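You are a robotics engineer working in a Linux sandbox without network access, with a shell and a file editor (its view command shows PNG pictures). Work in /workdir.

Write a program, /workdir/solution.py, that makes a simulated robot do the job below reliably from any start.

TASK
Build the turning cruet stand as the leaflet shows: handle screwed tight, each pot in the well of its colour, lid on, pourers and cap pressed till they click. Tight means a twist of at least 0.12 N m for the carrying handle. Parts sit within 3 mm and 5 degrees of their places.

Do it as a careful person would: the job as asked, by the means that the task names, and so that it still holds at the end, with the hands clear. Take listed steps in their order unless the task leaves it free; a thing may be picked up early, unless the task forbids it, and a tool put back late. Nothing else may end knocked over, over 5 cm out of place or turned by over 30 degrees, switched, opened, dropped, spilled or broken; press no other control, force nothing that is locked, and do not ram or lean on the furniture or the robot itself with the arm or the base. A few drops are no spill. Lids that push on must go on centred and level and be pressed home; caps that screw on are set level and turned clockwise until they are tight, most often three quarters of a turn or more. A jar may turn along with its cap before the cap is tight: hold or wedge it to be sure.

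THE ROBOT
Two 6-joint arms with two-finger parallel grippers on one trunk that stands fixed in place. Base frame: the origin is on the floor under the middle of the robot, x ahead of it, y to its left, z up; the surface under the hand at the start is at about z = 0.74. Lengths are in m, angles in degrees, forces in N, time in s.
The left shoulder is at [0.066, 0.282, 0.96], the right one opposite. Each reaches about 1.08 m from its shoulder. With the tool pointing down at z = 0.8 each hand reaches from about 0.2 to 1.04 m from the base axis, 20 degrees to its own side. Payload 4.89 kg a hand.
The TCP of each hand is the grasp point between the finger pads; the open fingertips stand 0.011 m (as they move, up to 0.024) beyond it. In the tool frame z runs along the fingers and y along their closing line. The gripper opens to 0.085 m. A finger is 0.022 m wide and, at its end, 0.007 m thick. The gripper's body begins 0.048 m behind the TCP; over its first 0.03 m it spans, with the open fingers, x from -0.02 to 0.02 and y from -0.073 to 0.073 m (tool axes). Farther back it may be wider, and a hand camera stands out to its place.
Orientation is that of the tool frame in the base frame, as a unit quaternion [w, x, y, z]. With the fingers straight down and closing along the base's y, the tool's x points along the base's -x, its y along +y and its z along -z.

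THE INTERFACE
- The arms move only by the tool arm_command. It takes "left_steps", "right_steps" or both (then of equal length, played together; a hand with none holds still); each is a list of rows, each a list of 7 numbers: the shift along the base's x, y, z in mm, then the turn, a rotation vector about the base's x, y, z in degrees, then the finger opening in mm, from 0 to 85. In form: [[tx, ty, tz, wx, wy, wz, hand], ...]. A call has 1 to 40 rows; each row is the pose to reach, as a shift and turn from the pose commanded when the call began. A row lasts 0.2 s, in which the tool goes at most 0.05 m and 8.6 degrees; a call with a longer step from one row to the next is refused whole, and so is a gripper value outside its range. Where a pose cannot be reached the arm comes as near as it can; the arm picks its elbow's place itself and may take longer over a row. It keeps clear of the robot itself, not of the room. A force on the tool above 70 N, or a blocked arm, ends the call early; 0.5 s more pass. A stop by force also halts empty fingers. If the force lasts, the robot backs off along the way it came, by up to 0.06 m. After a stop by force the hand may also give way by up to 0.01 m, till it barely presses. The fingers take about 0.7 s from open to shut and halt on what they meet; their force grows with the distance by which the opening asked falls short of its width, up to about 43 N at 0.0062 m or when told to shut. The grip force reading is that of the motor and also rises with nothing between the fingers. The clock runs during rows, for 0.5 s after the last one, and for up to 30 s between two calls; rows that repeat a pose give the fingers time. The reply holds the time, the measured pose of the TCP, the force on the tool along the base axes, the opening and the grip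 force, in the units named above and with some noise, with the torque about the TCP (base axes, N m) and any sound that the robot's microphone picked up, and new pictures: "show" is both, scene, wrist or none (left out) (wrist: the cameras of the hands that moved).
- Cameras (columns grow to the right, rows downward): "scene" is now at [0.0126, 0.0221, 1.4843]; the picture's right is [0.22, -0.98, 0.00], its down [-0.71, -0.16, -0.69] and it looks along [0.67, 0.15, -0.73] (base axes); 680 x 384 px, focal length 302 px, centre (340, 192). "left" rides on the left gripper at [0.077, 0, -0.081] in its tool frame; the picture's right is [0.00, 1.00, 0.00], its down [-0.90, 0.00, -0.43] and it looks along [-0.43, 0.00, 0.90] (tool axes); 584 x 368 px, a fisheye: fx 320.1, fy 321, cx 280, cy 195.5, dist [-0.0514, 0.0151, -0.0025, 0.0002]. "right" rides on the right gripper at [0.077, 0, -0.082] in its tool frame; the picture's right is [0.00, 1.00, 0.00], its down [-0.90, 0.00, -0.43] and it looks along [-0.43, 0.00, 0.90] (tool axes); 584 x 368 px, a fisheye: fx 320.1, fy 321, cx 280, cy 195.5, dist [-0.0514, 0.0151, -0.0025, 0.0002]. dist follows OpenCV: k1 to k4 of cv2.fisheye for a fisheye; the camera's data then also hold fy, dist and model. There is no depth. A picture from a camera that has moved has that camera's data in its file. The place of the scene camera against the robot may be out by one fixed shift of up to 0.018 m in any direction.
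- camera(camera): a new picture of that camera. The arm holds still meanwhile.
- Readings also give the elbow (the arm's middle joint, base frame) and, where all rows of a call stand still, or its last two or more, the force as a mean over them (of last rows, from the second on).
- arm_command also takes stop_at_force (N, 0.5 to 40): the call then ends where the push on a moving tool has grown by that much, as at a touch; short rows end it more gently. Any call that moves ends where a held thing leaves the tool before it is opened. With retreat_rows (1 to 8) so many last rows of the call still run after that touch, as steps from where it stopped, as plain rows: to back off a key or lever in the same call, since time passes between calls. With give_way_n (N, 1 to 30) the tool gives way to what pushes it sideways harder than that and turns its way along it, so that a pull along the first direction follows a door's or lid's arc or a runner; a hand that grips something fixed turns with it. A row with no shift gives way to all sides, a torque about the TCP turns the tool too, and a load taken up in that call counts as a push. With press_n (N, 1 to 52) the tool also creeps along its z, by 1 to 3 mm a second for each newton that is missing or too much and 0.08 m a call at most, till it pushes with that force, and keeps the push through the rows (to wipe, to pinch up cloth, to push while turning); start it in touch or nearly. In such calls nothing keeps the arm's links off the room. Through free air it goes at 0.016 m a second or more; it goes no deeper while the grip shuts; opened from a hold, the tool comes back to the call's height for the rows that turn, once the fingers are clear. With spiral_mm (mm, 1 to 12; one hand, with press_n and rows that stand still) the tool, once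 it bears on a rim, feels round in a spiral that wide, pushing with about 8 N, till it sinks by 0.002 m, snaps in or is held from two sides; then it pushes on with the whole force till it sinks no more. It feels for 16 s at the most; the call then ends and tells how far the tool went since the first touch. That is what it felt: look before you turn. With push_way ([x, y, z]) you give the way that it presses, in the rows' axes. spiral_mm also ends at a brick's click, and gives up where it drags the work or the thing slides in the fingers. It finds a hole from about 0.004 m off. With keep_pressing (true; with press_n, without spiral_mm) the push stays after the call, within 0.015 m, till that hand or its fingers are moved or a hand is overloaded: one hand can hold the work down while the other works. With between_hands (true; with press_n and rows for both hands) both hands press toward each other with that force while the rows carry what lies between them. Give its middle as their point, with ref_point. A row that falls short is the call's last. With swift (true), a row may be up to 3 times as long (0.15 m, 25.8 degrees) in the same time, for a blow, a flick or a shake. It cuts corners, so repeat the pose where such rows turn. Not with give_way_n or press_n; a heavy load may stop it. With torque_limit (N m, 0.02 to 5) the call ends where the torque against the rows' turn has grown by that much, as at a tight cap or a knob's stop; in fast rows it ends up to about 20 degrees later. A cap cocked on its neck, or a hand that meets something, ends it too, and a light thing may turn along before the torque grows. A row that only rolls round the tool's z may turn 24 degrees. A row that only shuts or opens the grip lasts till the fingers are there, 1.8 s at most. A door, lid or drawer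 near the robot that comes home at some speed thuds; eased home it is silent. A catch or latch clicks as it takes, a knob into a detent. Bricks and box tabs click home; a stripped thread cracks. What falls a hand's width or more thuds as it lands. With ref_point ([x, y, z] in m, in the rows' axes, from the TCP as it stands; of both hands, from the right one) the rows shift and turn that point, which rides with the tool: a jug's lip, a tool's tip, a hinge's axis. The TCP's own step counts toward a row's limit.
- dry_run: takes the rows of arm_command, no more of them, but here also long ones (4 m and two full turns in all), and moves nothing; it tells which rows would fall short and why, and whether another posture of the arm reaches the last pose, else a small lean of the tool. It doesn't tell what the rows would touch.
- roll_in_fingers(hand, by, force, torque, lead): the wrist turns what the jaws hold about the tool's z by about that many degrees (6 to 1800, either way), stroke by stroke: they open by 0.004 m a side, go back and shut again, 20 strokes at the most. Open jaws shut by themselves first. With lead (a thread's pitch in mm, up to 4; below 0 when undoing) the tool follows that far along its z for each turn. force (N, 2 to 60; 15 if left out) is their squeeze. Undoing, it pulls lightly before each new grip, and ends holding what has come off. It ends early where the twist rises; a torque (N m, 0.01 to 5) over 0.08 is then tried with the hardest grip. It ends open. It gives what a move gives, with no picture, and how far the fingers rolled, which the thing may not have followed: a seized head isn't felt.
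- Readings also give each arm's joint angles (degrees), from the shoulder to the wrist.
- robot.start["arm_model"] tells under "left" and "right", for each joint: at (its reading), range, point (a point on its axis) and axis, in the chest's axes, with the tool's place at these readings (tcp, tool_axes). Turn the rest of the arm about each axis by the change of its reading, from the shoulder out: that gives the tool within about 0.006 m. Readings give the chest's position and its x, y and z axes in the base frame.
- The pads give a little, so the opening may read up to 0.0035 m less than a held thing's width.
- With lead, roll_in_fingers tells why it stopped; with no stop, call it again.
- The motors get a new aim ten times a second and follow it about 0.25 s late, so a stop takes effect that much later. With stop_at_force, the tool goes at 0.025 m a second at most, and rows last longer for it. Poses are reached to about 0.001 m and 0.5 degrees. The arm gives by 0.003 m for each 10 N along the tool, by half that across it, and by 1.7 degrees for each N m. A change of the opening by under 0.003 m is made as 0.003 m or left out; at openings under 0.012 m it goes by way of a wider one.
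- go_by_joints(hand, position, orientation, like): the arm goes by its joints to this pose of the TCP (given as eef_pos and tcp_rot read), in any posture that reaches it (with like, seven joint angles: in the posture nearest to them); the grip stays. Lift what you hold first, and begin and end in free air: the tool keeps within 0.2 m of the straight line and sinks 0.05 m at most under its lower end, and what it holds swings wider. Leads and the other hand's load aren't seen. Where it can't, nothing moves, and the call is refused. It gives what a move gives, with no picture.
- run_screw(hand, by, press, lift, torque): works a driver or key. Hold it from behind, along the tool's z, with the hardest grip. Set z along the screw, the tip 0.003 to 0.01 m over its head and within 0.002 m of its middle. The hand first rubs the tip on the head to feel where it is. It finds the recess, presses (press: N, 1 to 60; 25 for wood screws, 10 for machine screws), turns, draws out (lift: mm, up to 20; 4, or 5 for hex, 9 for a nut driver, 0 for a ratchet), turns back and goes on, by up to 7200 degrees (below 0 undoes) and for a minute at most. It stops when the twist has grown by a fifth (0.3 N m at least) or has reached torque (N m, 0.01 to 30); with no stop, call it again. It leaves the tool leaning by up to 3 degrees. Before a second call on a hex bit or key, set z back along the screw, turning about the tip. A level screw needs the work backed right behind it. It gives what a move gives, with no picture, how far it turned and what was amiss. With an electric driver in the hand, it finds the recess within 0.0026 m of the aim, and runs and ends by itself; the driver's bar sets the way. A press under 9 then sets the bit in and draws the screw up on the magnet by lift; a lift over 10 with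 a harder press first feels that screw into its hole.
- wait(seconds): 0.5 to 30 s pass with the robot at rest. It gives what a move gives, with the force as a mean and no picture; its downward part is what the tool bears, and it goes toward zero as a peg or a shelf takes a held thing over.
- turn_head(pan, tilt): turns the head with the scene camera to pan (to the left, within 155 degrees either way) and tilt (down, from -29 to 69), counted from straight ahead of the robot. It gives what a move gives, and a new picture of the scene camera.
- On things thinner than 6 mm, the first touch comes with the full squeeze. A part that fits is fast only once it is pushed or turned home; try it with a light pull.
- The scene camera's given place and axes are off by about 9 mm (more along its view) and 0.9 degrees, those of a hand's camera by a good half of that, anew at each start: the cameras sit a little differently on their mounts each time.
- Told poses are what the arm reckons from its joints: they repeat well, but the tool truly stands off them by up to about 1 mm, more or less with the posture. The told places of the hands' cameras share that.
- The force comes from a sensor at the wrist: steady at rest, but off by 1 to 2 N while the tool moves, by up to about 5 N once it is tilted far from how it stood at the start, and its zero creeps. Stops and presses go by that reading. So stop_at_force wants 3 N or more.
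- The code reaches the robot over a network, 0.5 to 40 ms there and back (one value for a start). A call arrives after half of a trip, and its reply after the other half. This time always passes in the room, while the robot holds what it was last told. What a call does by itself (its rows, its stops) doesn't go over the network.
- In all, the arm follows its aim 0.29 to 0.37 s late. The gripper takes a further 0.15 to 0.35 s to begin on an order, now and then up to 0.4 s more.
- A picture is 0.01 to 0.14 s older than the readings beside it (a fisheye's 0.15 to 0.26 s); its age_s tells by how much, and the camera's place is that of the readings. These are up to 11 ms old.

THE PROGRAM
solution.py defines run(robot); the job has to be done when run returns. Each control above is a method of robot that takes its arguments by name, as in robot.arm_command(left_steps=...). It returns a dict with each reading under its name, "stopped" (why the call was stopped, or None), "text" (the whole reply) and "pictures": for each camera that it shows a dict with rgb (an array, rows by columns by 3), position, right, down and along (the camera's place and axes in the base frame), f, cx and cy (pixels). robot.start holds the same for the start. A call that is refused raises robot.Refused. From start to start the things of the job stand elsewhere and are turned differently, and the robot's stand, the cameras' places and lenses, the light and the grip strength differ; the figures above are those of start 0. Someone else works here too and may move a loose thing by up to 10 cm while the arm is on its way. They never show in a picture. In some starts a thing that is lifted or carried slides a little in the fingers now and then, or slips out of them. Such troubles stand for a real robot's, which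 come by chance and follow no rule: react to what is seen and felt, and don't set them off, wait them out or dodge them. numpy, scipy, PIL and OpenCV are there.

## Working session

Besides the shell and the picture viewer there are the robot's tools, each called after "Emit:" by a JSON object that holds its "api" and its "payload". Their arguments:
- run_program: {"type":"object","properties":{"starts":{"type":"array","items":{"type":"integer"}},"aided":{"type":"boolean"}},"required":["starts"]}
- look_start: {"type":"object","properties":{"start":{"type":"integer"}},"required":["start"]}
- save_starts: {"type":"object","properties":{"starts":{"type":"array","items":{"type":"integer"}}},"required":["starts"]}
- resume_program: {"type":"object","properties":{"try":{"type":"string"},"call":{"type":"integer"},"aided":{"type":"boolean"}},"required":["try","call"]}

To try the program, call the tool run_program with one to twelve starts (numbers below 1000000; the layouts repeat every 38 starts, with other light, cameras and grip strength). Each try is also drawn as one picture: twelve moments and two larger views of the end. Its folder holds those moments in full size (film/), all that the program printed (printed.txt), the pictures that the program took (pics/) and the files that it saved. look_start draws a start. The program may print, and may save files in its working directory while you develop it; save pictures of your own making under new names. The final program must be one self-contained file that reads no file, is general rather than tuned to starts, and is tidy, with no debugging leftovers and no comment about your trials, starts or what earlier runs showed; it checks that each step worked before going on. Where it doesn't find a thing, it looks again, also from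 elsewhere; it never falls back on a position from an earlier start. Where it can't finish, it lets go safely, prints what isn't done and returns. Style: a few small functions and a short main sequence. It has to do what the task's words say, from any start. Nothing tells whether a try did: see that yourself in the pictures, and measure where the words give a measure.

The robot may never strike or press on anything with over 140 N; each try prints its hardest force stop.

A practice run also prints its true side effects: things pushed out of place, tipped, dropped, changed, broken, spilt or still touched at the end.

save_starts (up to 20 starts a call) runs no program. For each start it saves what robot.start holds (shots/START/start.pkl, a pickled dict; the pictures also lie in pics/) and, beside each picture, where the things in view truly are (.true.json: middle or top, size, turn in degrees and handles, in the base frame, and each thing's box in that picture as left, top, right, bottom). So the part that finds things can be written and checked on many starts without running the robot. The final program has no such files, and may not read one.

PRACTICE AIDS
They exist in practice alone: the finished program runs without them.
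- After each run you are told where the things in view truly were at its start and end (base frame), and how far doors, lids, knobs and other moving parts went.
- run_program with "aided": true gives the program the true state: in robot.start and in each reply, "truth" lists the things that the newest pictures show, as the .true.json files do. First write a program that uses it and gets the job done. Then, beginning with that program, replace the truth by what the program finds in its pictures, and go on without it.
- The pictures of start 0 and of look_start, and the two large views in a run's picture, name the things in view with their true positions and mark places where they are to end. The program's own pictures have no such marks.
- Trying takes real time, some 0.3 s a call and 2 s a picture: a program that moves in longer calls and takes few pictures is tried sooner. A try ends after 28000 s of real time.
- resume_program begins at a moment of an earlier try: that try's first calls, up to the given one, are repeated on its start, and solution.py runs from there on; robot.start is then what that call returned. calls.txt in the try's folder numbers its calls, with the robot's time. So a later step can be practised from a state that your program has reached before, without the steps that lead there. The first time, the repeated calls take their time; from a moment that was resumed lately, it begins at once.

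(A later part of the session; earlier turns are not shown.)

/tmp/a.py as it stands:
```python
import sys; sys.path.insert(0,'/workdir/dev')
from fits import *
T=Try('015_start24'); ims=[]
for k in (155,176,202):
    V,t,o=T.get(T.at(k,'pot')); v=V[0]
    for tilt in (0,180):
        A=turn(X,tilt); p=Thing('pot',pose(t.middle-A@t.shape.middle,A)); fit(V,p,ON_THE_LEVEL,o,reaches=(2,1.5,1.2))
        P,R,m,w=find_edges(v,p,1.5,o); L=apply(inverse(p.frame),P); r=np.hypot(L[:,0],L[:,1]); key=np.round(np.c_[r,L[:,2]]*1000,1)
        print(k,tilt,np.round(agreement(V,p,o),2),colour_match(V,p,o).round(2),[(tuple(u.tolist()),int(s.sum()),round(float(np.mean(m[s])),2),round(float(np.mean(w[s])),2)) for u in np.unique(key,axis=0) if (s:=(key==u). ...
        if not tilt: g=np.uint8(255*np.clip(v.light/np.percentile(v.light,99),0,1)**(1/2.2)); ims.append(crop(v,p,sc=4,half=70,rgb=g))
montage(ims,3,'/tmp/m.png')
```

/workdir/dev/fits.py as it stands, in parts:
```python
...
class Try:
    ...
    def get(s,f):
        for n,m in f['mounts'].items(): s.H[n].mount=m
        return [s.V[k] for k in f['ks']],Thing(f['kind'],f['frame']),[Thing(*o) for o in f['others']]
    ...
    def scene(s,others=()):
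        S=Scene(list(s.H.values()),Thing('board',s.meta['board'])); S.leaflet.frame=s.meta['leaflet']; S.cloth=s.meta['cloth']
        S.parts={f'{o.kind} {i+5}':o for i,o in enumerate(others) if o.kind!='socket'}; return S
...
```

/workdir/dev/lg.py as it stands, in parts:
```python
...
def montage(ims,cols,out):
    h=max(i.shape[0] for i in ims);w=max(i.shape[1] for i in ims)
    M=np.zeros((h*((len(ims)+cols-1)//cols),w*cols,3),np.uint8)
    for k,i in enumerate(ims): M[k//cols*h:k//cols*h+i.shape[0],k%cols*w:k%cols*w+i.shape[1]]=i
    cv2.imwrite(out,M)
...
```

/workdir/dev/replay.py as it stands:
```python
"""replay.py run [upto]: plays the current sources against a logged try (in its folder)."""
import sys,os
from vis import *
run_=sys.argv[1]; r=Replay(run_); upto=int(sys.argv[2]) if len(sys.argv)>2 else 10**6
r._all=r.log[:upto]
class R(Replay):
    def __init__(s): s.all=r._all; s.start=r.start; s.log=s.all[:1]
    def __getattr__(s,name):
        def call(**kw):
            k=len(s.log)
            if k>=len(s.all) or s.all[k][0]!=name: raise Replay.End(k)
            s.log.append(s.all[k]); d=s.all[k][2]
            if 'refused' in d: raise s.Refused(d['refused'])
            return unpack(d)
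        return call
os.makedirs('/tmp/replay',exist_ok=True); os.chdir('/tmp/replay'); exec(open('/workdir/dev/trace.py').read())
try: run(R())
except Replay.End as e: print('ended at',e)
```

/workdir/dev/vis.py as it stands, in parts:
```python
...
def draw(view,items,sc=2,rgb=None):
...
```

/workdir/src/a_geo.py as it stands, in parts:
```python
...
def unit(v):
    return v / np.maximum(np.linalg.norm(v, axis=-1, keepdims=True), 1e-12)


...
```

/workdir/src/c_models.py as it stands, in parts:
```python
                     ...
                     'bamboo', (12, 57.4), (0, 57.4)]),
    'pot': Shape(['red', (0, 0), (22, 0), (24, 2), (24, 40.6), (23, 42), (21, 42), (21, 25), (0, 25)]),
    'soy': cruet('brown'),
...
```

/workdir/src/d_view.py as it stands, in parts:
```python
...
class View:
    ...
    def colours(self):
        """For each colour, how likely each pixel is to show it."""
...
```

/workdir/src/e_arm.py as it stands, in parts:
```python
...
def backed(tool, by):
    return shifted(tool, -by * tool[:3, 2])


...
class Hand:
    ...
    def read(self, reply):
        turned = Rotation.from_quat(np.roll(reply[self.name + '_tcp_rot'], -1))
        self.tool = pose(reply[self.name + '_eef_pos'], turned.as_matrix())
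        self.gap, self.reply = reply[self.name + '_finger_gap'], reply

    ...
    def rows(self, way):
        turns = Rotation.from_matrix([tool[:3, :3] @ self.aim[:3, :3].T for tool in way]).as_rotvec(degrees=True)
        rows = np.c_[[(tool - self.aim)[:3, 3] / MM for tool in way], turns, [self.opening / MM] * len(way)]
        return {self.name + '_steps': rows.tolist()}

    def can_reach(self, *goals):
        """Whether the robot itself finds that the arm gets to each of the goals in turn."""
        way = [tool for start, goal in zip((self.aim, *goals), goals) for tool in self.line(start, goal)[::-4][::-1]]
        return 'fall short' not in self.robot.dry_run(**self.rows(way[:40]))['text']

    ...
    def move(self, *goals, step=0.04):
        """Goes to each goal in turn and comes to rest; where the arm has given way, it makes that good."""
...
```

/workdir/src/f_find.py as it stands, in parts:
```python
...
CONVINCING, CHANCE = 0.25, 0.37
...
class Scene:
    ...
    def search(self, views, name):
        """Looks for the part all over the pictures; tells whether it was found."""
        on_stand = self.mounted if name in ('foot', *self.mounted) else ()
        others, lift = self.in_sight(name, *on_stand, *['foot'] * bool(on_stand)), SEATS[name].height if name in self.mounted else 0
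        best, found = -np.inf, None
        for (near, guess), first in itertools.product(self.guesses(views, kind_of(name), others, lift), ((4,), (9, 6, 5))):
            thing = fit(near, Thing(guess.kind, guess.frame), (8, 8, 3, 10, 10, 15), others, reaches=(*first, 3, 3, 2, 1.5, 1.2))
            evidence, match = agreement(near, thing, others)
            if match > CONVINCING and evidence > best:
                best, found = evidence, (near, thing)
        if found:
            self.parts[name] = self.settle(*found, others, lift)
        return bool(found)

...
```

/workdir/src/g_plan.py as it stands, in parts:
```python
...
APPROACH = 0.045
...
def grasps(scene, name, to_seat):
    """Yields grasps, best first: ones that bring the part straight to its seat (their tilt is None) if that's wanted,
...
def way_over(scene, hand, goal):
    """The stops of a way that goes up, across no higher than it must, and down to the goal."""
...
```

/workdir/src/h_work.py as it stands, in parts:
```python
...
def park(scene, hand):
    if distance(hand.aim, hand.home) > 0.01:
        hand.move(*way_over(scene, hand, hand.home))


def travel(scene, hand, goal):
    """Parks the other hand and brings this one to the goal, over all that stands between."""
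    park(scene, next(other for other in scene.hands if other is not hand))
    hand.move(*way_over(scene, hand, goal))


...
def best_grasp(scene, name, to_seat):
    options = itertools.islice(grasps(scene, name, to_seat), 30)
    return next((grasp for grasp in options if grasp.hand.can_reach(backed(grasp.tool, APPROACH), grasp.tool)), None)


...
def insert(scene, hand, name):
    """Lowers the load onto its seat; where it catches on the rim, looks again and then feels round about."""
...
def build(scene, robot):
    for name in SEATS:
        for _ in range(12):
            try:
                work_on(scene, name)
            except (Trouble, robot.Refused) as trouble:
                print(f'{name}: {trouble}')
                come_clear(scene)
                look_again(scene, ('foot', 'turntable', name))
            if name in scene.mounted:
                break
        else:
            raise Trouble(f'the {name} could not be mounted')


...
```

View /tmp/m.png

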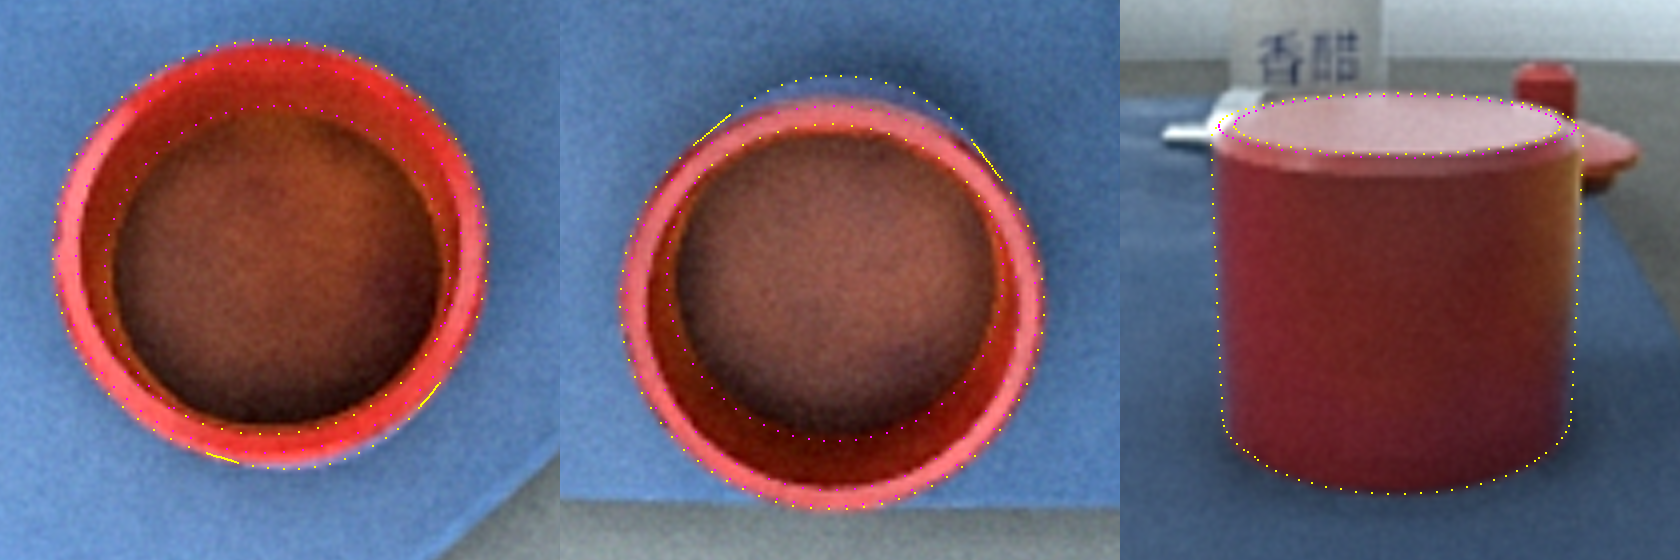

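```bash
cd /workdir; cat > dev/ed.py <<'E'
def sub(f,a,b):
    f='/workdir/'+f; s=open(f).read(); assert s.count(a)==1,(f,a,s.count(a)); open(f,'w').write(s.replace(a,b))
E
python - <<'E'
import sys; sys.path.insert(0,'dev')
from ed import sub
sub('src/c_models.py',"(24, 40.6), (23, 42), (21, 42), (21, 25), (0, 25)])","(24, 41), (23, 42), (20.8, 42), (20.2, 25), (0, 25)])")
sub('src/e_arm.py','''        rows = np.c_[[(tool''','''        for last, this in zip(turns, turns[1:]):
            this -= 360 * unit(this) * (np.linalg.norm(this - last) > 180)
        rows = np.c_[[(tool''')
f='src/h_work.py'
sub(f,'''def travel(scene, hand, goal):
    """Parks the other hand and brings this one to the goal, over all that stands between."""
    park(scene, next(other for other in scene.hands if other is not hand))
    hand.move(*way_over(scene, hand, goal))
''','''def make_way(scene, hand):
    park(scene, next(other for other in scene.hands if other is not hand))


def travel(scene, hand, goal):
    make_way(scene, hand)
    hand.move(*way_over(scene, hand, goal))
''')
sub(f,'''    options = itertools.islice(grasps(scene, name, to_seat), 30)
    return next((grasp for grasp in options if grasp.hand.can_reach(backed(grasp.tool, APPROACH), grasp.tool)), None)
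''','''    for grasp in itertools.islice(grasps(scene, name, to_seat), 30):
        make_way(scene, grasp.hand)
        if grasp.hand.can_reach(backed(grasp.tool, APPROACH), grasp.tool):
            return grasp
''')
sub(f,"for _ in range(12):","for _ in range(8):")
f='src/f_find.py'
sub(f,'''        best, found = -np.inf, None
''','''        best, found, last_tilt = -np.inf, None, self.parts[name].tilt if name in self.parts else 0
''')
sub(f,'''            if match > CONVINCING and evidence > best:''','''            evidence *= 1.25 if abs(thing.tilt - last_tilt) < 135 else 1
            if match > CONVINCING and evidence > best:''')
E
python /tmp/a.py; sh dev/mk.sh dev/trace.py dev/logwrap.py
```

```text
155 0 [47.25  0.45] [0.66] [((20.2, 25.0), 53, 0.21, 0.45), ((20.8, 42.0), 65, 0.3, 0.51), ((24.0, 2.0), 14, -1.51, 1.0), ((24.0, 41.0), 58, -0.53, 1.0)]
155 180 [37.86  0.58] [0.66] [((24.0, 2.0), 58, -0.08, 1.0), ((24.0, 41.0), 14, -1.53, 1.0)]
176 0 [58.25  0.53] [0.72] [((20.2, 25.0), 48, -0.06, 0.42), ((20.8, 42.0), 65, -0.2, 0.61), ((24.0, 2.0), 19, -0.42, 0.7), ((24.0, 41.0), 53, -0.25, 1.0)]
176 180 [38.2   0.61] [0.72] [((24.0, 2.0), 53, 0.13, 1.0), ((24.0, 41.0), 19, -0.28, 0.72)]
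202 0 [42.56  0.47] [0.65] [((20.8, 42.0), 65, 0.26, 0.71), ((22.0, 0.0), 22, 0.08, 1.0), ((23.0, 42.0), 35, -0.19, 1.0), ((24.0, 2.0), 11, -0.41, 0.97)]
202 180 [41.67  0.62] [0.69] [((22.0, 0.0), 33, 0.0, 1.0), ((23.0, 42.0), 21, 0.06, 1.0), ((24.0, 41.0), 12, -0.4, 0.99)]
```

Emit:
{"api": "run_program", "payload": {"starts": [2,3,6,12], "aided": true}}

```text
start 2: the program ran to its end; ended at 937 s after 370 calls; force stops 0; side effects: none; picture: runs/016_start2/film.png
truly, at the start (base frame, m): iron foot middle [0.774, 0.119, 0.793], turned -90.0 degrees; bearing ring middle [0.565, -0.027, 0.754], turned -112.0 degrees; bamboo turntable middle [0.786, 0.442, 0.772], turned 118.0 degrees; soy sauce cruet middle [0.768, -0.137, 0.791], turned -30.0 degrees; vinegar cruet middle [0.689, -0.223, 0.791], turned 22.0 degrees; chilli pot middle [0.661, -0.136, 0.773], turned 28.0 degrees; chilli pot lid middle [0.927, -0.02, 0.761], turned 146.0 degrees; toothpick holder middle [0.894, 0.156, 0.781], turned 11.0 degrees; carrying handle middle [0.61, 0.252, 0.765], turned 139.0 degrees; steel pourer middle [0.886, -0.172, 0.765], turned -65.0 degrees; steel pourer middle [0.889, 0.075, 0.765], turned 133.0 degrees; toothpick cap middle [0.653, 0.166, 0.761], turned 73.0 degrees; blue board middle [0.744, 0.12, 0.753], turned -90.0 degrees; yellow t-shirt middle [0.716, -0.362, 0.752], its own corners (two of the hem, then the upper outer ends) [[0.591, -0.291, 0.742], [0.604, -0.288, 0.752], [0.692, -0.372, 0.756], [0.697, -0.388, 0.745]], the middle of its top edge [0.618, -0.433, 0.749], 25% lying open
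truly, at the end (base frame, m): iron foot middle [0.773, 0.119, 0.793], turned -90.0 degrees; bamboo turntable middle [0.774, 0.12, 0.802], turned 82.0 degrees; soy sauce cruet middle [0.808, 0.075, 0.828], turned 118.0 degrees; vinegar cruet middle [0.818, 0.154, 0.828], turned -79.0 degrees; chilli pot middle [0.74, 0.164, 0.81], turned 21.0 degrees; chilli pot lid middle [0.741, 0.163, 0.839], turned 141.0 degrees; toothpick holder middle [0.729, 0.086, 0.818], turned 151.0 degrees; carrying handle middle [0.773, 0.119, 0.864], turned -147.0 degrees; steel pourer middle [0.818, 0.154, 0.876], turned 36.0 degrees; steel pourer middle [0.808, 0.075, 0.876], turned -92.0 degrees; toothpick cap middle [0.729, 0.086, 0.849], turned 113.0 degrees
turntable: a part slipped out of the fingers
turntable: a part slipped out of the fingers
The cruet stand is built.
calls 370 cpu 91

start 3: the program ran to its end; ended at 672 s after 314 calls; force stops 0; side effects: cr picks cap is still touched; picture: runs/016_start3/film.png
truly, at the start (base frame, m): iron foot middle [0.726, 0.284, 0.793], turned -2.0 degrees; bearing ring middle [0.572, 0.299, 0.757], turned -91.0 degrees; bamboo turntable middle [0.747, 0.576, 0.772], turned -174.0 degrees; soy sauce cruet middle [0.685, -0.063, 0.791], turned 18.0 degrees; vinegar cruet middle [0.91, -0.059, 0.762], turned -92.0 degrees; chilli pot middle [0.803, 0.132, 0.773], turned 176.0 degrees; chilli pot lid middle [0.572, 0.22, 0.767], turned -150.0 degrees; toothpick holder middle [0.712, 0.121, 0.781], turned -25.0 degrees; carrying handle middle [0.579, 0.46, 0.765], turned -166.0 degrees; steel pourer middle [0.667, 0.038, 0.764], turned 5.0 degrees; steel pourer middle [0.862, -0.13, 0.752], turned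 56.0 degrees; toothpick cap middle [0.905, 0.212, 0.749], turned 142.0 degrees; yellow t-shirt middle [0.666, -0.262, 0.752], its own corners (two of the hem, then the upper outer ends) [[0.541, -0.191, 0.742], [0.554, -0.188, 0.752], [0.642, -0.272, 0.756], [0.647, -0.288, 0.745]], the middle of its top edge [0.568, -0.333, 0.749], 25% lying open; cruet stand leaflet middle [0.969, 0.538, 0.873], turned -90.0 degrees; blue board middle [0.675, 0.236, 0.753], turned -91.0 degrees
truly, at the end (base frame, m): iron foot middle [0.726, 0.284, 0.793], turned -2.0 degrees; bearing ring middle [0.725, 0.283, 0.777], turned -142.0 degrees; bamboo turntable middle [0.725, 0.283, 0.802], turned 162.0 degrees; soy sauce cruet middle [0.775, 0.308, 0.828], turned -113.0 degrees; vinegar cruet middle [0.7, 0.333, 0.828], turned -144.0 degrees; chilli pot middle [0.676, 0.257, 0.81], turned -148.0 degrees; chilli pot lid middle [0.675, 0.257, 0.839], turned -107.0 degrees; toothpick holder middle [0.751, 0.233, 0.819], turned 98.0 degrees; carrying handle middle [0.726, 0.284, 0.869], turned 168.0 degrees; steel pourer middle [0.775, 0.308, 0.876], turned 109.0 degrees; steel pourer middle [0.7, 0.333, 0.876], turned 167.0 degrees; toothpick cap middle [0.574, 0.179, 0.785], turned -120.0 degrees; blue board middle [0.675, 0.236, 0.753], turned -91.0 degrees
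cap: the cap does not lie in the fingers as it should
Stopped: the cap does not lie in the fingers as it should
Not done: cap
calls 314 cpu 101

start 6: the program ran to its end; ended at 856 s after 356 calls; force stops 0; side effects: none; picture: runs/016_start6/film.png
truly, at the start (base frame, m): iron foot middle [0.775, 0.038, 0.793], turned -90.0 degrees; bearing ring middle [0.913, -0.076, 0.757], turned -98.0 degrees; bamboo turntable middle [0.71, 0.339, 0.772], turned -157.0 degrees; soy sauce cruet middle [0.588, -0.125, 0.791], turned 0.0 degrees; vinegar cruet middle [0.902, 0.004, 0.791], turned -111.0 degrees; chilli pot middle [0.904, -0.282, 0.773], turned -11.0 degrees; chilli pot lid middle [0.735, -0.199, 0.767], turned -141.0 degrees; toothpick holder middle [0.647, -0.182, 0.781], turned 12.0 degrees; carrying handle middle [0.655, 0.178, 0.794], turned -90.0 degrees; steel pourer middle [0.664, -0.002, 0.764], turned 170.0 degrees; steel pourer middle [0.913, -0.14, 0.764], turned -124.0 degrees; toothpick cap middle [0.827, -0.199, 0.761], turned 120.0 degrees; blue board middle [0.745, 0.038, 0.753], turned -90.0 degrees; yellow t-shirt middle [0.716, -0.462, 0.752], its own corners (two of the hem, then the upper outer ends) [[0.591, -0.391, 0.742], [0.604, -0.388, 0.752], [0.692, -0.472, 0.756], [0.697, -0.488, 0.745]], the middle of its top edge [0.618, -0.533, 0.749], 25% lying open
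truly, at the end (base frame, m): iron foot middle [0.775, 0.038, 0.793], turned -90.0 degrees; bamboo turntable middle [0.774, 0.038, 0.802], turned -180.0 degrees; soy sauce cruet middle [0.813, 0.077, 0.828], turned -102.0 degrees; vinegar cruet middle [0.735, 0.077, 0.828], turned -136.0 degrees; chilli pot middle [0.735, -0.002, 0.81], turned 67.0 degrees; chilli pot lid middle [0.736, -0.001, 0.839], turned -52.0 degrees; toothpick holder middle [0.815, -0.001, 0.818], turned 85.0 degrees; carrying handle middle [0.775, 0.038, 0.864], turned -98.0 degrees; steel pourer middle [0.735, 0.077, 0.876], turned 173.0 degrees; steel pourer middle [0.813, 0.077, 0.876], turned 63.0 degrees; toothpick cap middle [0.815, -0.001, 0.849], turned -81.0 degrees
The cruet stand is built.
calls 356 cpu 84

start 12: the program ran to its end; ended at 388 s after 157 calls; force stops 0; side effects: cr handle is still touched; picture: runs/016_start12/film.png
truly, at the start (base frame, m): iron foot middle [0.746, 0.09, 0.793], turned -30.0 degrees; bearing ring middle [0.535, 0.184, 0.757], turned 72.0 degrees; bamboo turntable middle [0.712, 0.331, 0.772], turned -25.0 degrees; soy sauce cruet middle [0.934, -0.075, 0.762], turned -89.0 degrees; vinegar cruet middle [0.932, -0.153, 0.762], turned 90.0 degrees; chilli pot middle [0.846, -0.304, 0.767], turned 11.0 degrees; chilli pot lid middle [0.665, -0.261, 0.767], turned -166.0 degrees; toothpick holder middle [0.574, -0.016, 0.781], turned 121.0 degrees; carrying handle middle [0.547, 0.3, 0.765], turned 30.0 degrees; steel pourer middle [0.789, -0.132, 0.764], turned -65.0 degrees; steel pourer middle [0.642, -0.087, 0.764], turned 61.0 degrees; toothpick cap middle [0.593, 0.062, 0.761], turned -70.0 degrees;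 yellow t-shirt middle [0.666, -0.412, 0.752], its own corners (two of the hem, then the upper outer ends) [[0.541, -0.341, 0.742], [0.554, -0.338, 0.752], [0.642, -0.422, 0.756], [0.647, -0.438, 0.745]], the middle of its top edge [0.568, -0.483, 0.749], 25% lying open; blue board middle [0.695, 0.088, 0.753], turned -90.0 degrees
truly, at the end (base frame, m): iron foot middle [0.757, 0.267, 0.793], turned -14.0 degrees; bamboo turntable middle [0.758, 0.267, 0.802], turned -35.0 degrees; soy sauce cruet middle [0.934, -0.075, 0.762], turned -89.0 degrees; vinegar cruet middle [0.932, -0.153, 0.762], turned 90.0 degrees; chilli pot middle [0.846, -0.304, 0.767], turned 11.0 degrees; chilli pot lid middle [0.665, -0.261, 0.767], turned -166.0 degrees; toothpick holder middle [0.574, -0.016, 0.781], turned 121.0 degrees; carrying handle middle [0.757, 0.267, 0.869], turned 146.0 degrees; steel pourer middle [0.79, -0.134, 0.764], turned -65.0 degrees; steel pourer middle [0.646, -0.079, 0.765], turned 67.0 degrees; toothpick cap middle [0.593, 0.062, 0.761], turned -70.0 degrees; blue board middle [0.695, 0.088, 0.753], turned -90.0 degrees; cruet stand leaflet middle [0.969, 0.388, 0.873], turned -90.0 degrees; yellow t-shirt middle [0.666, -0.412, 0.752], its own corners (two of the hem, then the upper outer ends) [[0.541, -0.341, 0.742], [0.554, -0.338, 0.752], [0.642, -0.422, 0.756], [0.647, -0.438, 0.745]], the middle of its top edge [0.568, -0.483, 0.749], 25% lying open
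handle: there is no free way for the right hand
handle: the handle is not on its seat
handle: the stand is not to be seen
Stopped: the left arm fell short
Not done: handle, holder, pot, vinegar, soy, pourer, pourer 2, lid, cap
calls 157 cpu 62
```

```bash
cd /workdir; echo == 3; grep -n -A14 "grasp handle" runs/016_start3/trace.txt | cut -c1-220 | tail -24; tail -22 runs/016_start3/trace.txt | cut -c1-220; echo == 12; cut -c1-200 runs/016_start12/trace.txt | tail -n +2
```

```text
== 3
29-  track handle 75 True 19 0.45 [633.0, 555.4, 765.0]  err[-0.0, 0.4, -0.0]/1
30-  feel 76 left 0 err [0.8, 0.4, -0.0] F [-0.5, -0.6, 0.1]
31-  shut gap 30.1 err [0.8, 0.5, 0.2] F [-0.6, -0.2, 0.4]
32-  load 81 15 0.36 moved [0.7, -0.1, 1.5] 1.6  err[0.4, 0.0, -0.6]/0
33-  feel 82 left 3.7 err [1.1, 0.3, 0.0] F [2.4, 1.6, 0.8]
34-  track handle 85 True 11 0.36 [646.6, 558.0, 794.0]  err[1.6, 1.0, -0.0]/0
35:[87 t200] grasp handle left slant 0 lean 0 open 46.0 w 30.0 tilt None
36-  track handle 90 False -6 0.17 [646.6, 558.0, 794.0]  err[1.6, 1.0, -0.0]/0
37-  search handle 90 True ([652.0, 558.1, 794.5], 14, ' err[7.0, 1.1, 0.5]/14')
38:[92 t207] grasp handle left slant 14 lean 0 open 46.0 w 30.0 tilt None
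39-  track handle 96 True 9 0.30 [651.5, 557.7, 794.5]  err[6.5, 0.7, 0.5]/14
40-  feel 97 left 0 err [-0.5, 0.1, -0.4] F [0.0, 0.8, 0.4]
41-  shut gap 30.1 err [-0.6, 0.1, -0.2] F [0.4, 0.9, 0.8]
42-  load 102 31 0.53 moved [5.6, -0.0, -0.2] 15.1  err[0.6, 0.4, -0.6]/-0
43-  track turntable 102 True 152 0.44 [726.7, 283.8, 801.8]  err[0.7, -0.2, -0.2]/0
44-  track foot 102 False 0 0.00 [725.8, 283.7, 792.5]  err[-0.2, -0.3, -0.5]/0
45-  feel 103 left 3.4 err [0.8, 0.1, 0.0] F [3.7, 0.9, -1.2]
46-  screwed [720.7, 284.3, 910.8] ['time_s: 240.4', 'fingers rolled: 14.0', 'strokes: 2', 'stopped: the twist at the wrist rose to the torque asked for']
47-  track handle 107 True 16 0.30 [730.0, 282.8, 864.0]  err[4.0, -1.2, -5.0]/0
48-[109 t244] grasp holder left slant 0 lean 0 open 48.0 w 32.0 tilt None
49-  track holder 112 True 41 0.48 [712.8, 121.4, 781.5]  err[0.8, 0.4, 0.5]/0
50-  feel 113 left 0 err [0.0, -0.5, -0.6] F [0.0, 0.8, 0.1]
51-  shut gap 31.6 err [0.0, -0.5, -0.4] F [0.1, 0.3, 0.2]
52-  load 118 11 0.31 moved [-0.3, 0.2, 0.6] 0.7  err[-1.1, 0.6, -0.7]/1
  load 277 10 0.36 moved [0.9, 0.2, 1.1] 0.8  err[-0.3, -0.4, -0.3]/1
  track turntable 277 True 7 0.30 [725.7, 283.0, 801.9]  err[-0.3, 0.0, -0.1]/0
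  track soy 277 True 14 0.32 [775.8, 309.1, 828.1]  err[-0.2, 0.1, 0.1]/0
  feel 278 left 4.2 err [0.9, -0.2, 0.0] F [-0.6, 0.2, 2.5]
  call 279 {'press_n': 14} None [] [777.4, 309.1, 893.0] [0.6, 0.9, 14.0]
  call 280 {'press_n': 22} None ['heard: snap'] [778.0, 309.6, 891.4] [0.8, 1.4, 21.5]
  track pourer 2 284 True 20 0.49 [775.7, 307.9, 876.1]  err[0.7, -0.1, 0.1]/0
[286 t613] grasp lid left slant 0 lean 0 open 32.0 w 16.0 tilt None
  track lid 289 True 49 0.65 [572.3, 220.1, 767.0]  err[0.3, 0.1, 0.0]/0
  feel 290 left 0 err [0.4, 0.3, 0.3] F [-0.3, -0.4, 1.6]
  shut gap 16.1 err [0.4, 0.3, 0.2] F [-0.4, -0.6, 1.5]
  load 295 12 0.36 moved [0.6, 0.1, 0.2] 1.8  err[-0.3, 0.1, -0.3]/1
  track turntable 295 True 24 0.36 [725.6, 283.4, 801.9]  err[0.6, 0.4, -0.1]/0
  track pot 295 True 14 0.40 [674.6, 256.0, 810.1]  err[-1.4, -1.0, 0.1]/0
  feel 296 left 4.4 err [0.0, 0.4, 0.0] F [0.1, 0.4, -0.1]
  track lid 299 True 43 0.61 [674.9, 256.8, 839.1]  err[-0.1, -0.2, 0.1]/0
[301 t639] grasp cap left slant 40 lean 140 open 50.0 w 34.0 tilt 90
  track cap 304 True 30 0.53 [905.4, 212.6, 749.5]  err[0.4, 0.6, 0.5]/-0
  feel 305 left 0 err [0.2, 0.5, -0.1] F [1.2, 0.9, 2.4]
  shut gap 32.9 err [0.3, 0.4, 0.1] F [1.1, 0.8, 2.6]
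!! TROUBLE the cap does not lie in the fingers as it should
!! TROUBLE the cap does not lie in the fingers as it should
== 12
[22 t84] grasp ring left slant 0 lean 0 open 68.0 w 52.0 tilt None
  track ring 25 True 44 0.68 [535.5, 184.2, 757.0]  err[0.5, 0.2, -0.0]/0
  feel 26 left 0 err [-0.1, 0.0, 0.3] F [0.0, -0.3, -0.2]
  shut gap 52.0 err [0.0, 0.0, 0.4] F [-0.4, -0.2, 0.0]
  load 31 22 0.51 moved [-1.3, 0.2, 1.9] 1.0  err[2.1, -0.4, -1.7]/1
  track foot 31 True 17 0.51 [747.1, 89.7, 792.5]  err[1.1, -0.3, -0.5]/0
  track foot 31 True 17 0.51 [747.1, 89.7, 792.5]  err[1.1, -0.3, -0.5]/0
  feel 32 left 2.4 err [0.7, -0.1, 0.0] F [0.1, -0.4, 0.0]
  track ring 35 True 32 0.62 [746.8, 90.0, 777.0]  err[0.8, 0.0, 0.0]/0
[37 t114] grasp turntable left slant 0 lean 0 open 48.0 w 32.0 tilt None
  track turntable 40 True 116 0.41 [712.9, 331.3, 771.8]  err[0.9, 0.3, -0.2]/0
  feel 41 left 0 err [0.5, -0.4, 0.5] F [-0.1, -0.6, -0.5]
  shut gap 31.6 err [0.4, -0.3, 0.5] F [-0.2, -0.2, -0.3]
  load 46 68 0.39 moved [0.4, 0.2, 0.0] 0.1  err[0.6, 0.1, 0.8]/0
  feel 47 left 4.4 err [0.4, 0.3, 0.0] F [-0.1, -0.4, 0.2]
  track turntable 50 True 124 0.43 [747.8, 90.1, 801.8]  err[0.8, 0.1, -0.2]/0
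[53 t151] grasp handle right slant 45 lean 40 open 46.0 w 30.0 tilt 0
!! TROUBLE there is no free way for the right hand
stock turntable:[746.9, 89.8, 801.9]/0 err[-0.1, -0.2, -0.1]/0 foot:[747.1, 89.7, 792.5]/0 err[1.1, -0.3, -0.5]/0 soy:[932.1, -75.3, 762.0]/90 err[-1.9, -0.3, 0.0]/0 vinegar:[657.5, -523.9, 762.0]/90 
[73 t208] grasp handle left slant 45 lean 40 open 46.0 w 30.0 tilt 0
  track handle 77 True 37 0.61 [551.2, 296.1, 763.3]  err[1.2, 0.1, -1.7]/1
  feel 78 left 0 err [0.5, 0.2, 0.2] F [0.8, -1.3, -1.4]
  shut gap 30.0 err [0.4, 0.1, 0.2] F [1.1, -1.5, -1.1]
  load 83 11 0.31 moved [-0.6, -0.0, -0.7] 1.0  err[2.2, -0.1, 0.1]/-0
  feel 84 left 3.9 err [1.1, 0.7, 0.0] F [1.2, -1.9, -2.3]
  track handle 87 True 18 0.38 [558.8, 329.0, 794.0]  err[2.8, 0.0, -0.0]/0
[89 t244] grasp handle left slant 0 lean 0 open 46.0 w 30.0 tilt None
  track handle 92 False -10 0.15 [558.8, 329.0, 794.0]  err[2.8, 0.0, -0.0]/0
  search handle 92 True ([563.7, 328.3, 793.3], 13, ' err[7.7, -0.7, -0.7]/13')
[94 t251] grasp handle left slant 13 lean 0 open 46.0 w 30.0 tilt None
  track handle 98 True 18 0.41 [563.6, 328.3, 793.3]  err[7.6, -0.7, -0.7]/13
  feel 99 left 0 err [-0.6, -0.2, 0.5] F [0.2, -1.0, -0.9]
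  shut gap 29.6 err [-0.6, -0.2, 0.5] F [0.2, -1.0, -0.8]
  load 104 28 0.50 moved [6.0, 0.5, -0.4] 14.3  err[1.2, 0.4, -1.4]/1
  track turntable 104 True 159 0.51 [747.4, 90.2, 801.9]  err[0.4, 0.2, -0.1]/0
  track foot 104 False 0 0.00 [747.1, 89.7, 792.5]  err[1.1, -0.3, -0.5]/0
  feel 105 left 8.4 err [0.4, -0.3, 0.0] F [-0.5, -1.2, -0.9]
  load 107 24 0.46 moved [0.7, 0.1, -0.4] 1.2  err[0.5, -0.3, -0.4]/1
  track turntable 107 True 169 0.49 [748.2, 89.6, 801.9]  err[1.2, -0.4, -0.1]/0
  track foot 107 True 8 0.62 [746.5, 89.4, 792.5]  err[0.5, -0.6, -0.5]/0
  feel 108 left 7.7 err [0.1, -0.3, 0.0] F [0.2, -0.6, -2.0]
  feel 110 left 7.9 err [0.4, -0.3, 0.0] F [0.0, -1.3, -1.9]
  feel 112 left 9.5 err [0.2, -0.6, 0.0] F [0.4, -1.3, -0.5]
  load 114 26 0.48 moved [0.6, 0.1, -0.1] 1.9  err[1.3, 0.2, -0.9]/1
  track turntable 114 True 164 0.49 [747.9, 89.7, 801.9]  err[0.9, -0.3, -0.1]/0
  track foot 114 True 4 0.30 [746.9, 90.9, 792.5]  err[0.9, 0.9, -0.5]/0
  feel 115 left 3.7 err [-0.4, -2.3, 0.0] F [1.0, -6.0, -2.9]
  screwed [741.9, 91.8, 910.2] ['time_s: 299.8', 'fingers rolled: 12.0', 'strokes: 2', 'stopped: the twist at the wrist rose to the torque asked for']
  track handle 119 True 25 0.45 [751.0, 87.7, 864.0]  err[5.0, -2.3, -5.0]/0
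!! TROUBLE the handle is not on its seat
stock turntable:[746.5, 89.9, 802.0]/0 err[-0.5, -0.1, -0.0]/0 foot:[746.9, 90.9, 792.5]/0 err[0.9, 0.9, -0.5]/0 soy:[931.5, -75.2, 762.0]/90 err[-2.5, -0.2, 0.0]/0 vinegar:[657.4, -523.4, 762.0]/90 e
[140 t358] grasp handle left slant 0 lean 0 open 46.0 w 30.0 tilt None
  track handle 143 True 20 0.40 [748.8, 89.0, 864.0]  err[2.8, -1.0, -5.0]/0
  feel 144 left 0 err [0.4, -0.5, -0.2] F [0.2, -0.9, -0.2]
  shut gap 29.6 err [0.5, -0.2, -0.0] F [0.8, 0.9, 0.3]
  load 149 18 0.44 moved [1.1, 0.1, -1.8] 1.1  err[2.1, -0.8, -3.6]/1
  track turntable 149 False -99 0.13 [746.5, 89.9, 802.0]  err[1.5, -2.1, -25.0]/0
  search turntable 149 True ([745.9, 91.6, 826.1], 1, ' err[0.9, -0.4, -0.9]/1')
  track foot 149 False 0 0.00 [746.2, 91.3, 816.8]  err[2.2, -0.7, -1.2]/1
  load 153 18 0.43 moved [0.4, 0.1, -0.4] 0.1  err[2.0, -0.2, -3.1]/-0
  track turntable 153 False -117 0.12 [745.9, 91.6, 826.1]  err[-1.1, 0.6, -23.9]/0
  search turntable 153 False False
!! TROUBLE the stand is not to be seen
!! TROUBLE the left arm fell short
```

```bash
cd /workdir; echo == 2; grep -B8 -A3 TROUBLE runs/016_start2/trace.txt | cut -c1-200; grep -h "screwed\|press_n\|heard" runs/016_start{2,6}/trace.txt | cut -c1-200
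```

```text
== 2
  track foot 32 True 32 0.66 [773.4, 119.5, 792.5]  err[-0.6, 0.5, -0.5]/0
  track foot 32 True 32 0.66 [773.4, 119.5, 792.5]  err[-0.6, 0.5, -0.5]/0
  feel 33 left 3.4 err [0.3, 0.2, 0.0] F [0.4, 0.5, 0.5]
  track ring 36 True 33 0.62 [773.1, 119.6, 777.0]  err[-0.9, 0.6, 0.0]/0
[38 t123] grasp holder left slant 0 lean 0 open 48.0 w 32.0 tilt 0
  track holder 41 True 45 0.48 [893.9, 156.1, 781.5]  err[-0.1, 0.1, 0.5]/0
  feel 42 left 0 err [0.3, -0.2, 0.1] F [-0.2, 0.3, -0.1]
  shut gap 31.9 err [0.3, -0.2, 0.3] F [-0.2, 0.4, 0.0]
!! TROUBLE a part slipped out of the fingers
  call 48 {} None ['heard: thud'] [743.0, 219.6, 960.1] [0.3, -0.1, -0.5]
stock turntable:[785.7, 442.2, 771.7]/0 err[-0.3, 0.2, -0.3]/0 foot:[773.5, 119.3, 792.6]/0 err[-0.5, 0.3, -0.4]/0 soy:[767.6, -137.9, 791.0]/0 err[-0.4, -0.9, -0.0]/0 vinegar:[689.2, -223.3, 791.0]/0
[65 t183] grasp cap right slant 0 lean 0 open 50.0 w 34.0 tilt 0
--
  shut gap 31.5 err [0.1, 0.6, -0.1] F [0.8, 0.0, 1.0]
  load 89 27 0.54 moved [-1.4, 0.0, 1.2] 2.2  err[0.9, 0.5, -0.3]/-1
  feel 90 left 3.9 err [0.5, 0.6, 0.0] F [-0.2, 0.5, 2.8]
  track holder 93 True 33 0.48 [844.5, 279.5, 781.5]  err[0.5, 0.5, 0.5]/0
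[96 t254] grasp turntable left slant 0 lean 0 open 48.0 w 32.0 tilt None
  track turntable 99 True 160 0.48 [785.9, 442.6, 771.8]  err[-0.1, 0.6, -0.2]/0
  feel 100 left 0 err [0.6, -0.5, -0.1] F [0.1, -0.2, 0.0]
  shut gap 31.3 err [0.6, -0.5, -0.1] F [-0.1, 0.4, -0.3]
!! TROUBLE a part slipped out of the fingers
stock turntable:[785.5, 441.7, 771.8]/0 err[-0.5, -0.3, -0.2]/0 foot:[773.6, 119.2, 792.6]/0 err[-0.4, 0.2, -0.4]/0 soy:[767.6, -138.1, 790.9]/0 err[-0.4, -1.1, -0.1]/0 vinegar:[689.1, -223.6, 791.0]/
[125 t325] grasp turntable left slant 0 lean 0 open 48.0 w 32.0 tilt None
  track turntable 128 True 159 0.49 [785.7, 442.1, 771.8]  err[-0.3, 0.1, -0.2]/0
  call 48 {} None ['heard: thud'] [743.0, 219.6, 960.1] [0.3, -0.1, -0.5]
  screwed [773.2, 119.5, 907.6] ['time_s: 543.1', 'fingers rolled: 691.0', 'strokes: 7', 'stopped: the twist at the wrist rose to the torque asked for']
  call 264 {'press_n': 14} None [] [819.4, 153.4, 892.8] [1.9, 0.9, 12.1]
  call 265 {'press_n': 22} None ['heard: snap'] [820.2, 153.6, 891.2] [0.7, 2.2, 21.7]
  call 312 {'press_n': 14} None [] [809.3, 73.2, 892.6] [1.6, -1.9, 12.7]
  call 313 {'press_n': 22} None ['heard: snap'] [809.6, 72.9, 891.1] [1.3, -3.0, 22.3]
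  call 363 {'press_n': 14} None [] [728.2, 85.5, 867.1] [-0.3, -1.0, 13.3]
  call 364 {'press_n': 22} None ['heard: snap'] [728.4, 84.9, 865.2] [-1.4, 0.1, 20.6]
  screwed [774.2, 37.9, 909.2] ['time_s: 375.1', 'fingers rolled: 700.0', 'strokes: 7', 'stopped: the twist at the wrist rose to the torque asked for']
  call 231 {'press_n': 14} None [] [734.7, 76.3, 893.1] [-2.1, 2.3, 13.3]
  call 232 {'press_n': 22} None ['heard: snap'] [734.7, 76.0, 892.3] [-3.4, 3.4, 22.3]
  call 281 {'press_n': 14} None [] [814.4, 78.5, 893.7] [1.4, 1.7, 12.6]
  call 282 {'press_n': 22} None ['heard: snap'] [815.7, 78.7, 891.8] [2.4, 3.4, 19.5]
  call 348 {'press_n': 14} None [] [815.8, -2.9, 867.2] [-0.4, -0.7, 13.6]
  call 349 {'press_n': 22} None [] [815.6, -2.9, 866.3] [0.3, -1.4, 20.6]
  call 350 {'press_n': 30} None ['heard: snap'] [816.3, -3.1, 861.7] [-0.2, -0.3, 26.1]
```

```bash
cd /workdir/dev; for s in 2 3 6 12; do grep "^stock" ../runs/016_start$s/trace.txt | head -1 | sed 's/:\[[^]]*\]//g'; done; cat > /tmp/a.py <<'E'
import sys; sys.path.insert(0,'/workdir/dev')
from fits import *
T=Try('016_start12'); ims=[]
f=[f for f in T.fits if f['kind']=='vinegar'][0]; V,t,o=T.get(f); print(f['ks'],t.middle)
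ks=[k for k in sorted(T.V)[5:9]]
for k in ks:
    v=T.V[k]; T.get([f for f in T.fits if len(f['mounts'])==2][-1]); ims.append(draw(v,[t],1)); ims.append(cv2.rotate(np.uint8(np.dstack([np.clip(v.colours['white'],0,1)*255]*3)),cv2.ROTATE_180))
T=Try('016_start3'); k=sorted(T.V)[-2:]; print(k)
for k in k: ims.append(draw(T.V[k],[],1))
montage(ims,2,'/tmp/m.png')
E
python /tmp/a.py
```

```text
stock turntable/0 err[-0.1, -0.1, -0.2]/0 foot/0 err[-0.4, 0.1, -0.5]/0 soy/0 err[-0.4, -0.8, -0.0]/0 vinegar/0 err[0.2, -0.3, 0.0]/0 pot/0 err[-0.4, -0.3, -0.0]/0 holder/0 err[-0.1, -0.3, 0.5]/0 handle/84 err[0.1, 0.1, -0.1]/0 lid/28 err[-0.3, 0.1, 0.2]/-1 cap/0 err[-0.2, -0.5, 0.5]/0 ring/23 err[-0.6, -0.0, 0.1]/1 pourer/90 err[-0.8, -0.6, -0.5]/0 pourer 2/90 err[-0.4, -0.9, -0.5]/-0 missing []
stock turntable/0 err[0.2, 0.3, -0.2]/0 foot/0 err[-0.2, -0.1, -0.5]/0 soy/0 err[-0.1, -0.9, 0.0]/0 vinegar/90 err[-0.1, -0.1, -0.0]/-0 pot/0 err[0.2, -0.4, -0.0]/0 holder/0 err[0.6, -0.0, 0.5]/0 handle/85 err[0.3, 0.2, -0.1]/1 lid/0 err[-0.2, -0.4, 0.0]/0 cap/180 err[-0.1, 0.1, 0.5]/-0 ring/0 err[0.1, -0.3, -0.0]/0 pourer/90 err[0.2, -0.0, 0.5]/-0 pourer 2/90 err[0.2, -0.7, 0.5]/-0 missing []
stock turntable/0 err[-0.2, -0.1, -0.2]/0 foot/0 err[0.2, 0.3, -0.5]/0 soy/0 err[0.1, 0.0, -0.0]/0 vinegar/0 err[0.6, 0.7, -0.0]/0 pot/0 err[1.1, 0.1, -0.0]/0 holder/0 err[0.6, 0.2, 0.5]/0 handle/0 err[0.1, -0.2, -0.0]/0 lid/0 err[0.5, -0.1, 0.0]/0 cap/0 err[0.8, 0.0, 0.5]/0 ring/0 err[0.8, 0.6, -0.0]/0 pourer/90 err[0.6, -0.0, 0.5]/-0 pourer 2/91 err[1.5, 0.1, -0.0]/1 missing []
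stock turntable/0 err[0.7, -0.3, -0.2]/0 foot/0 err[0.0, 0.1, -0.5]/0 soy/90 err[-1.6, -0.6, -0.0]/-0 vinegar/90 err[-274.1, -370.2, -0.0]/0 pot/18 err[-1.1, 0.1, -0.6]/-1 holder/0 err[-0.1, 0.5, 0.5]/0 handle/85 err[0.3, 0.5, -1.7]/1 lid/0 err[-0.7, 0.5, 0.0]/0 cap/0 err[0.2, 0.0, 0.5]/0 ring/0 err[0.9, 0.0, -0.0]/0 pourer/90 err[-1.3, -0.3, 0.5]/0 pourer 2/90 err[-0.2, 0.0, 0.5]/-0 missing []
[5, 7, 9, 11, 14, 16, 18, 20] [ 0.657 -0.524  0.762]
[310, 314]
```

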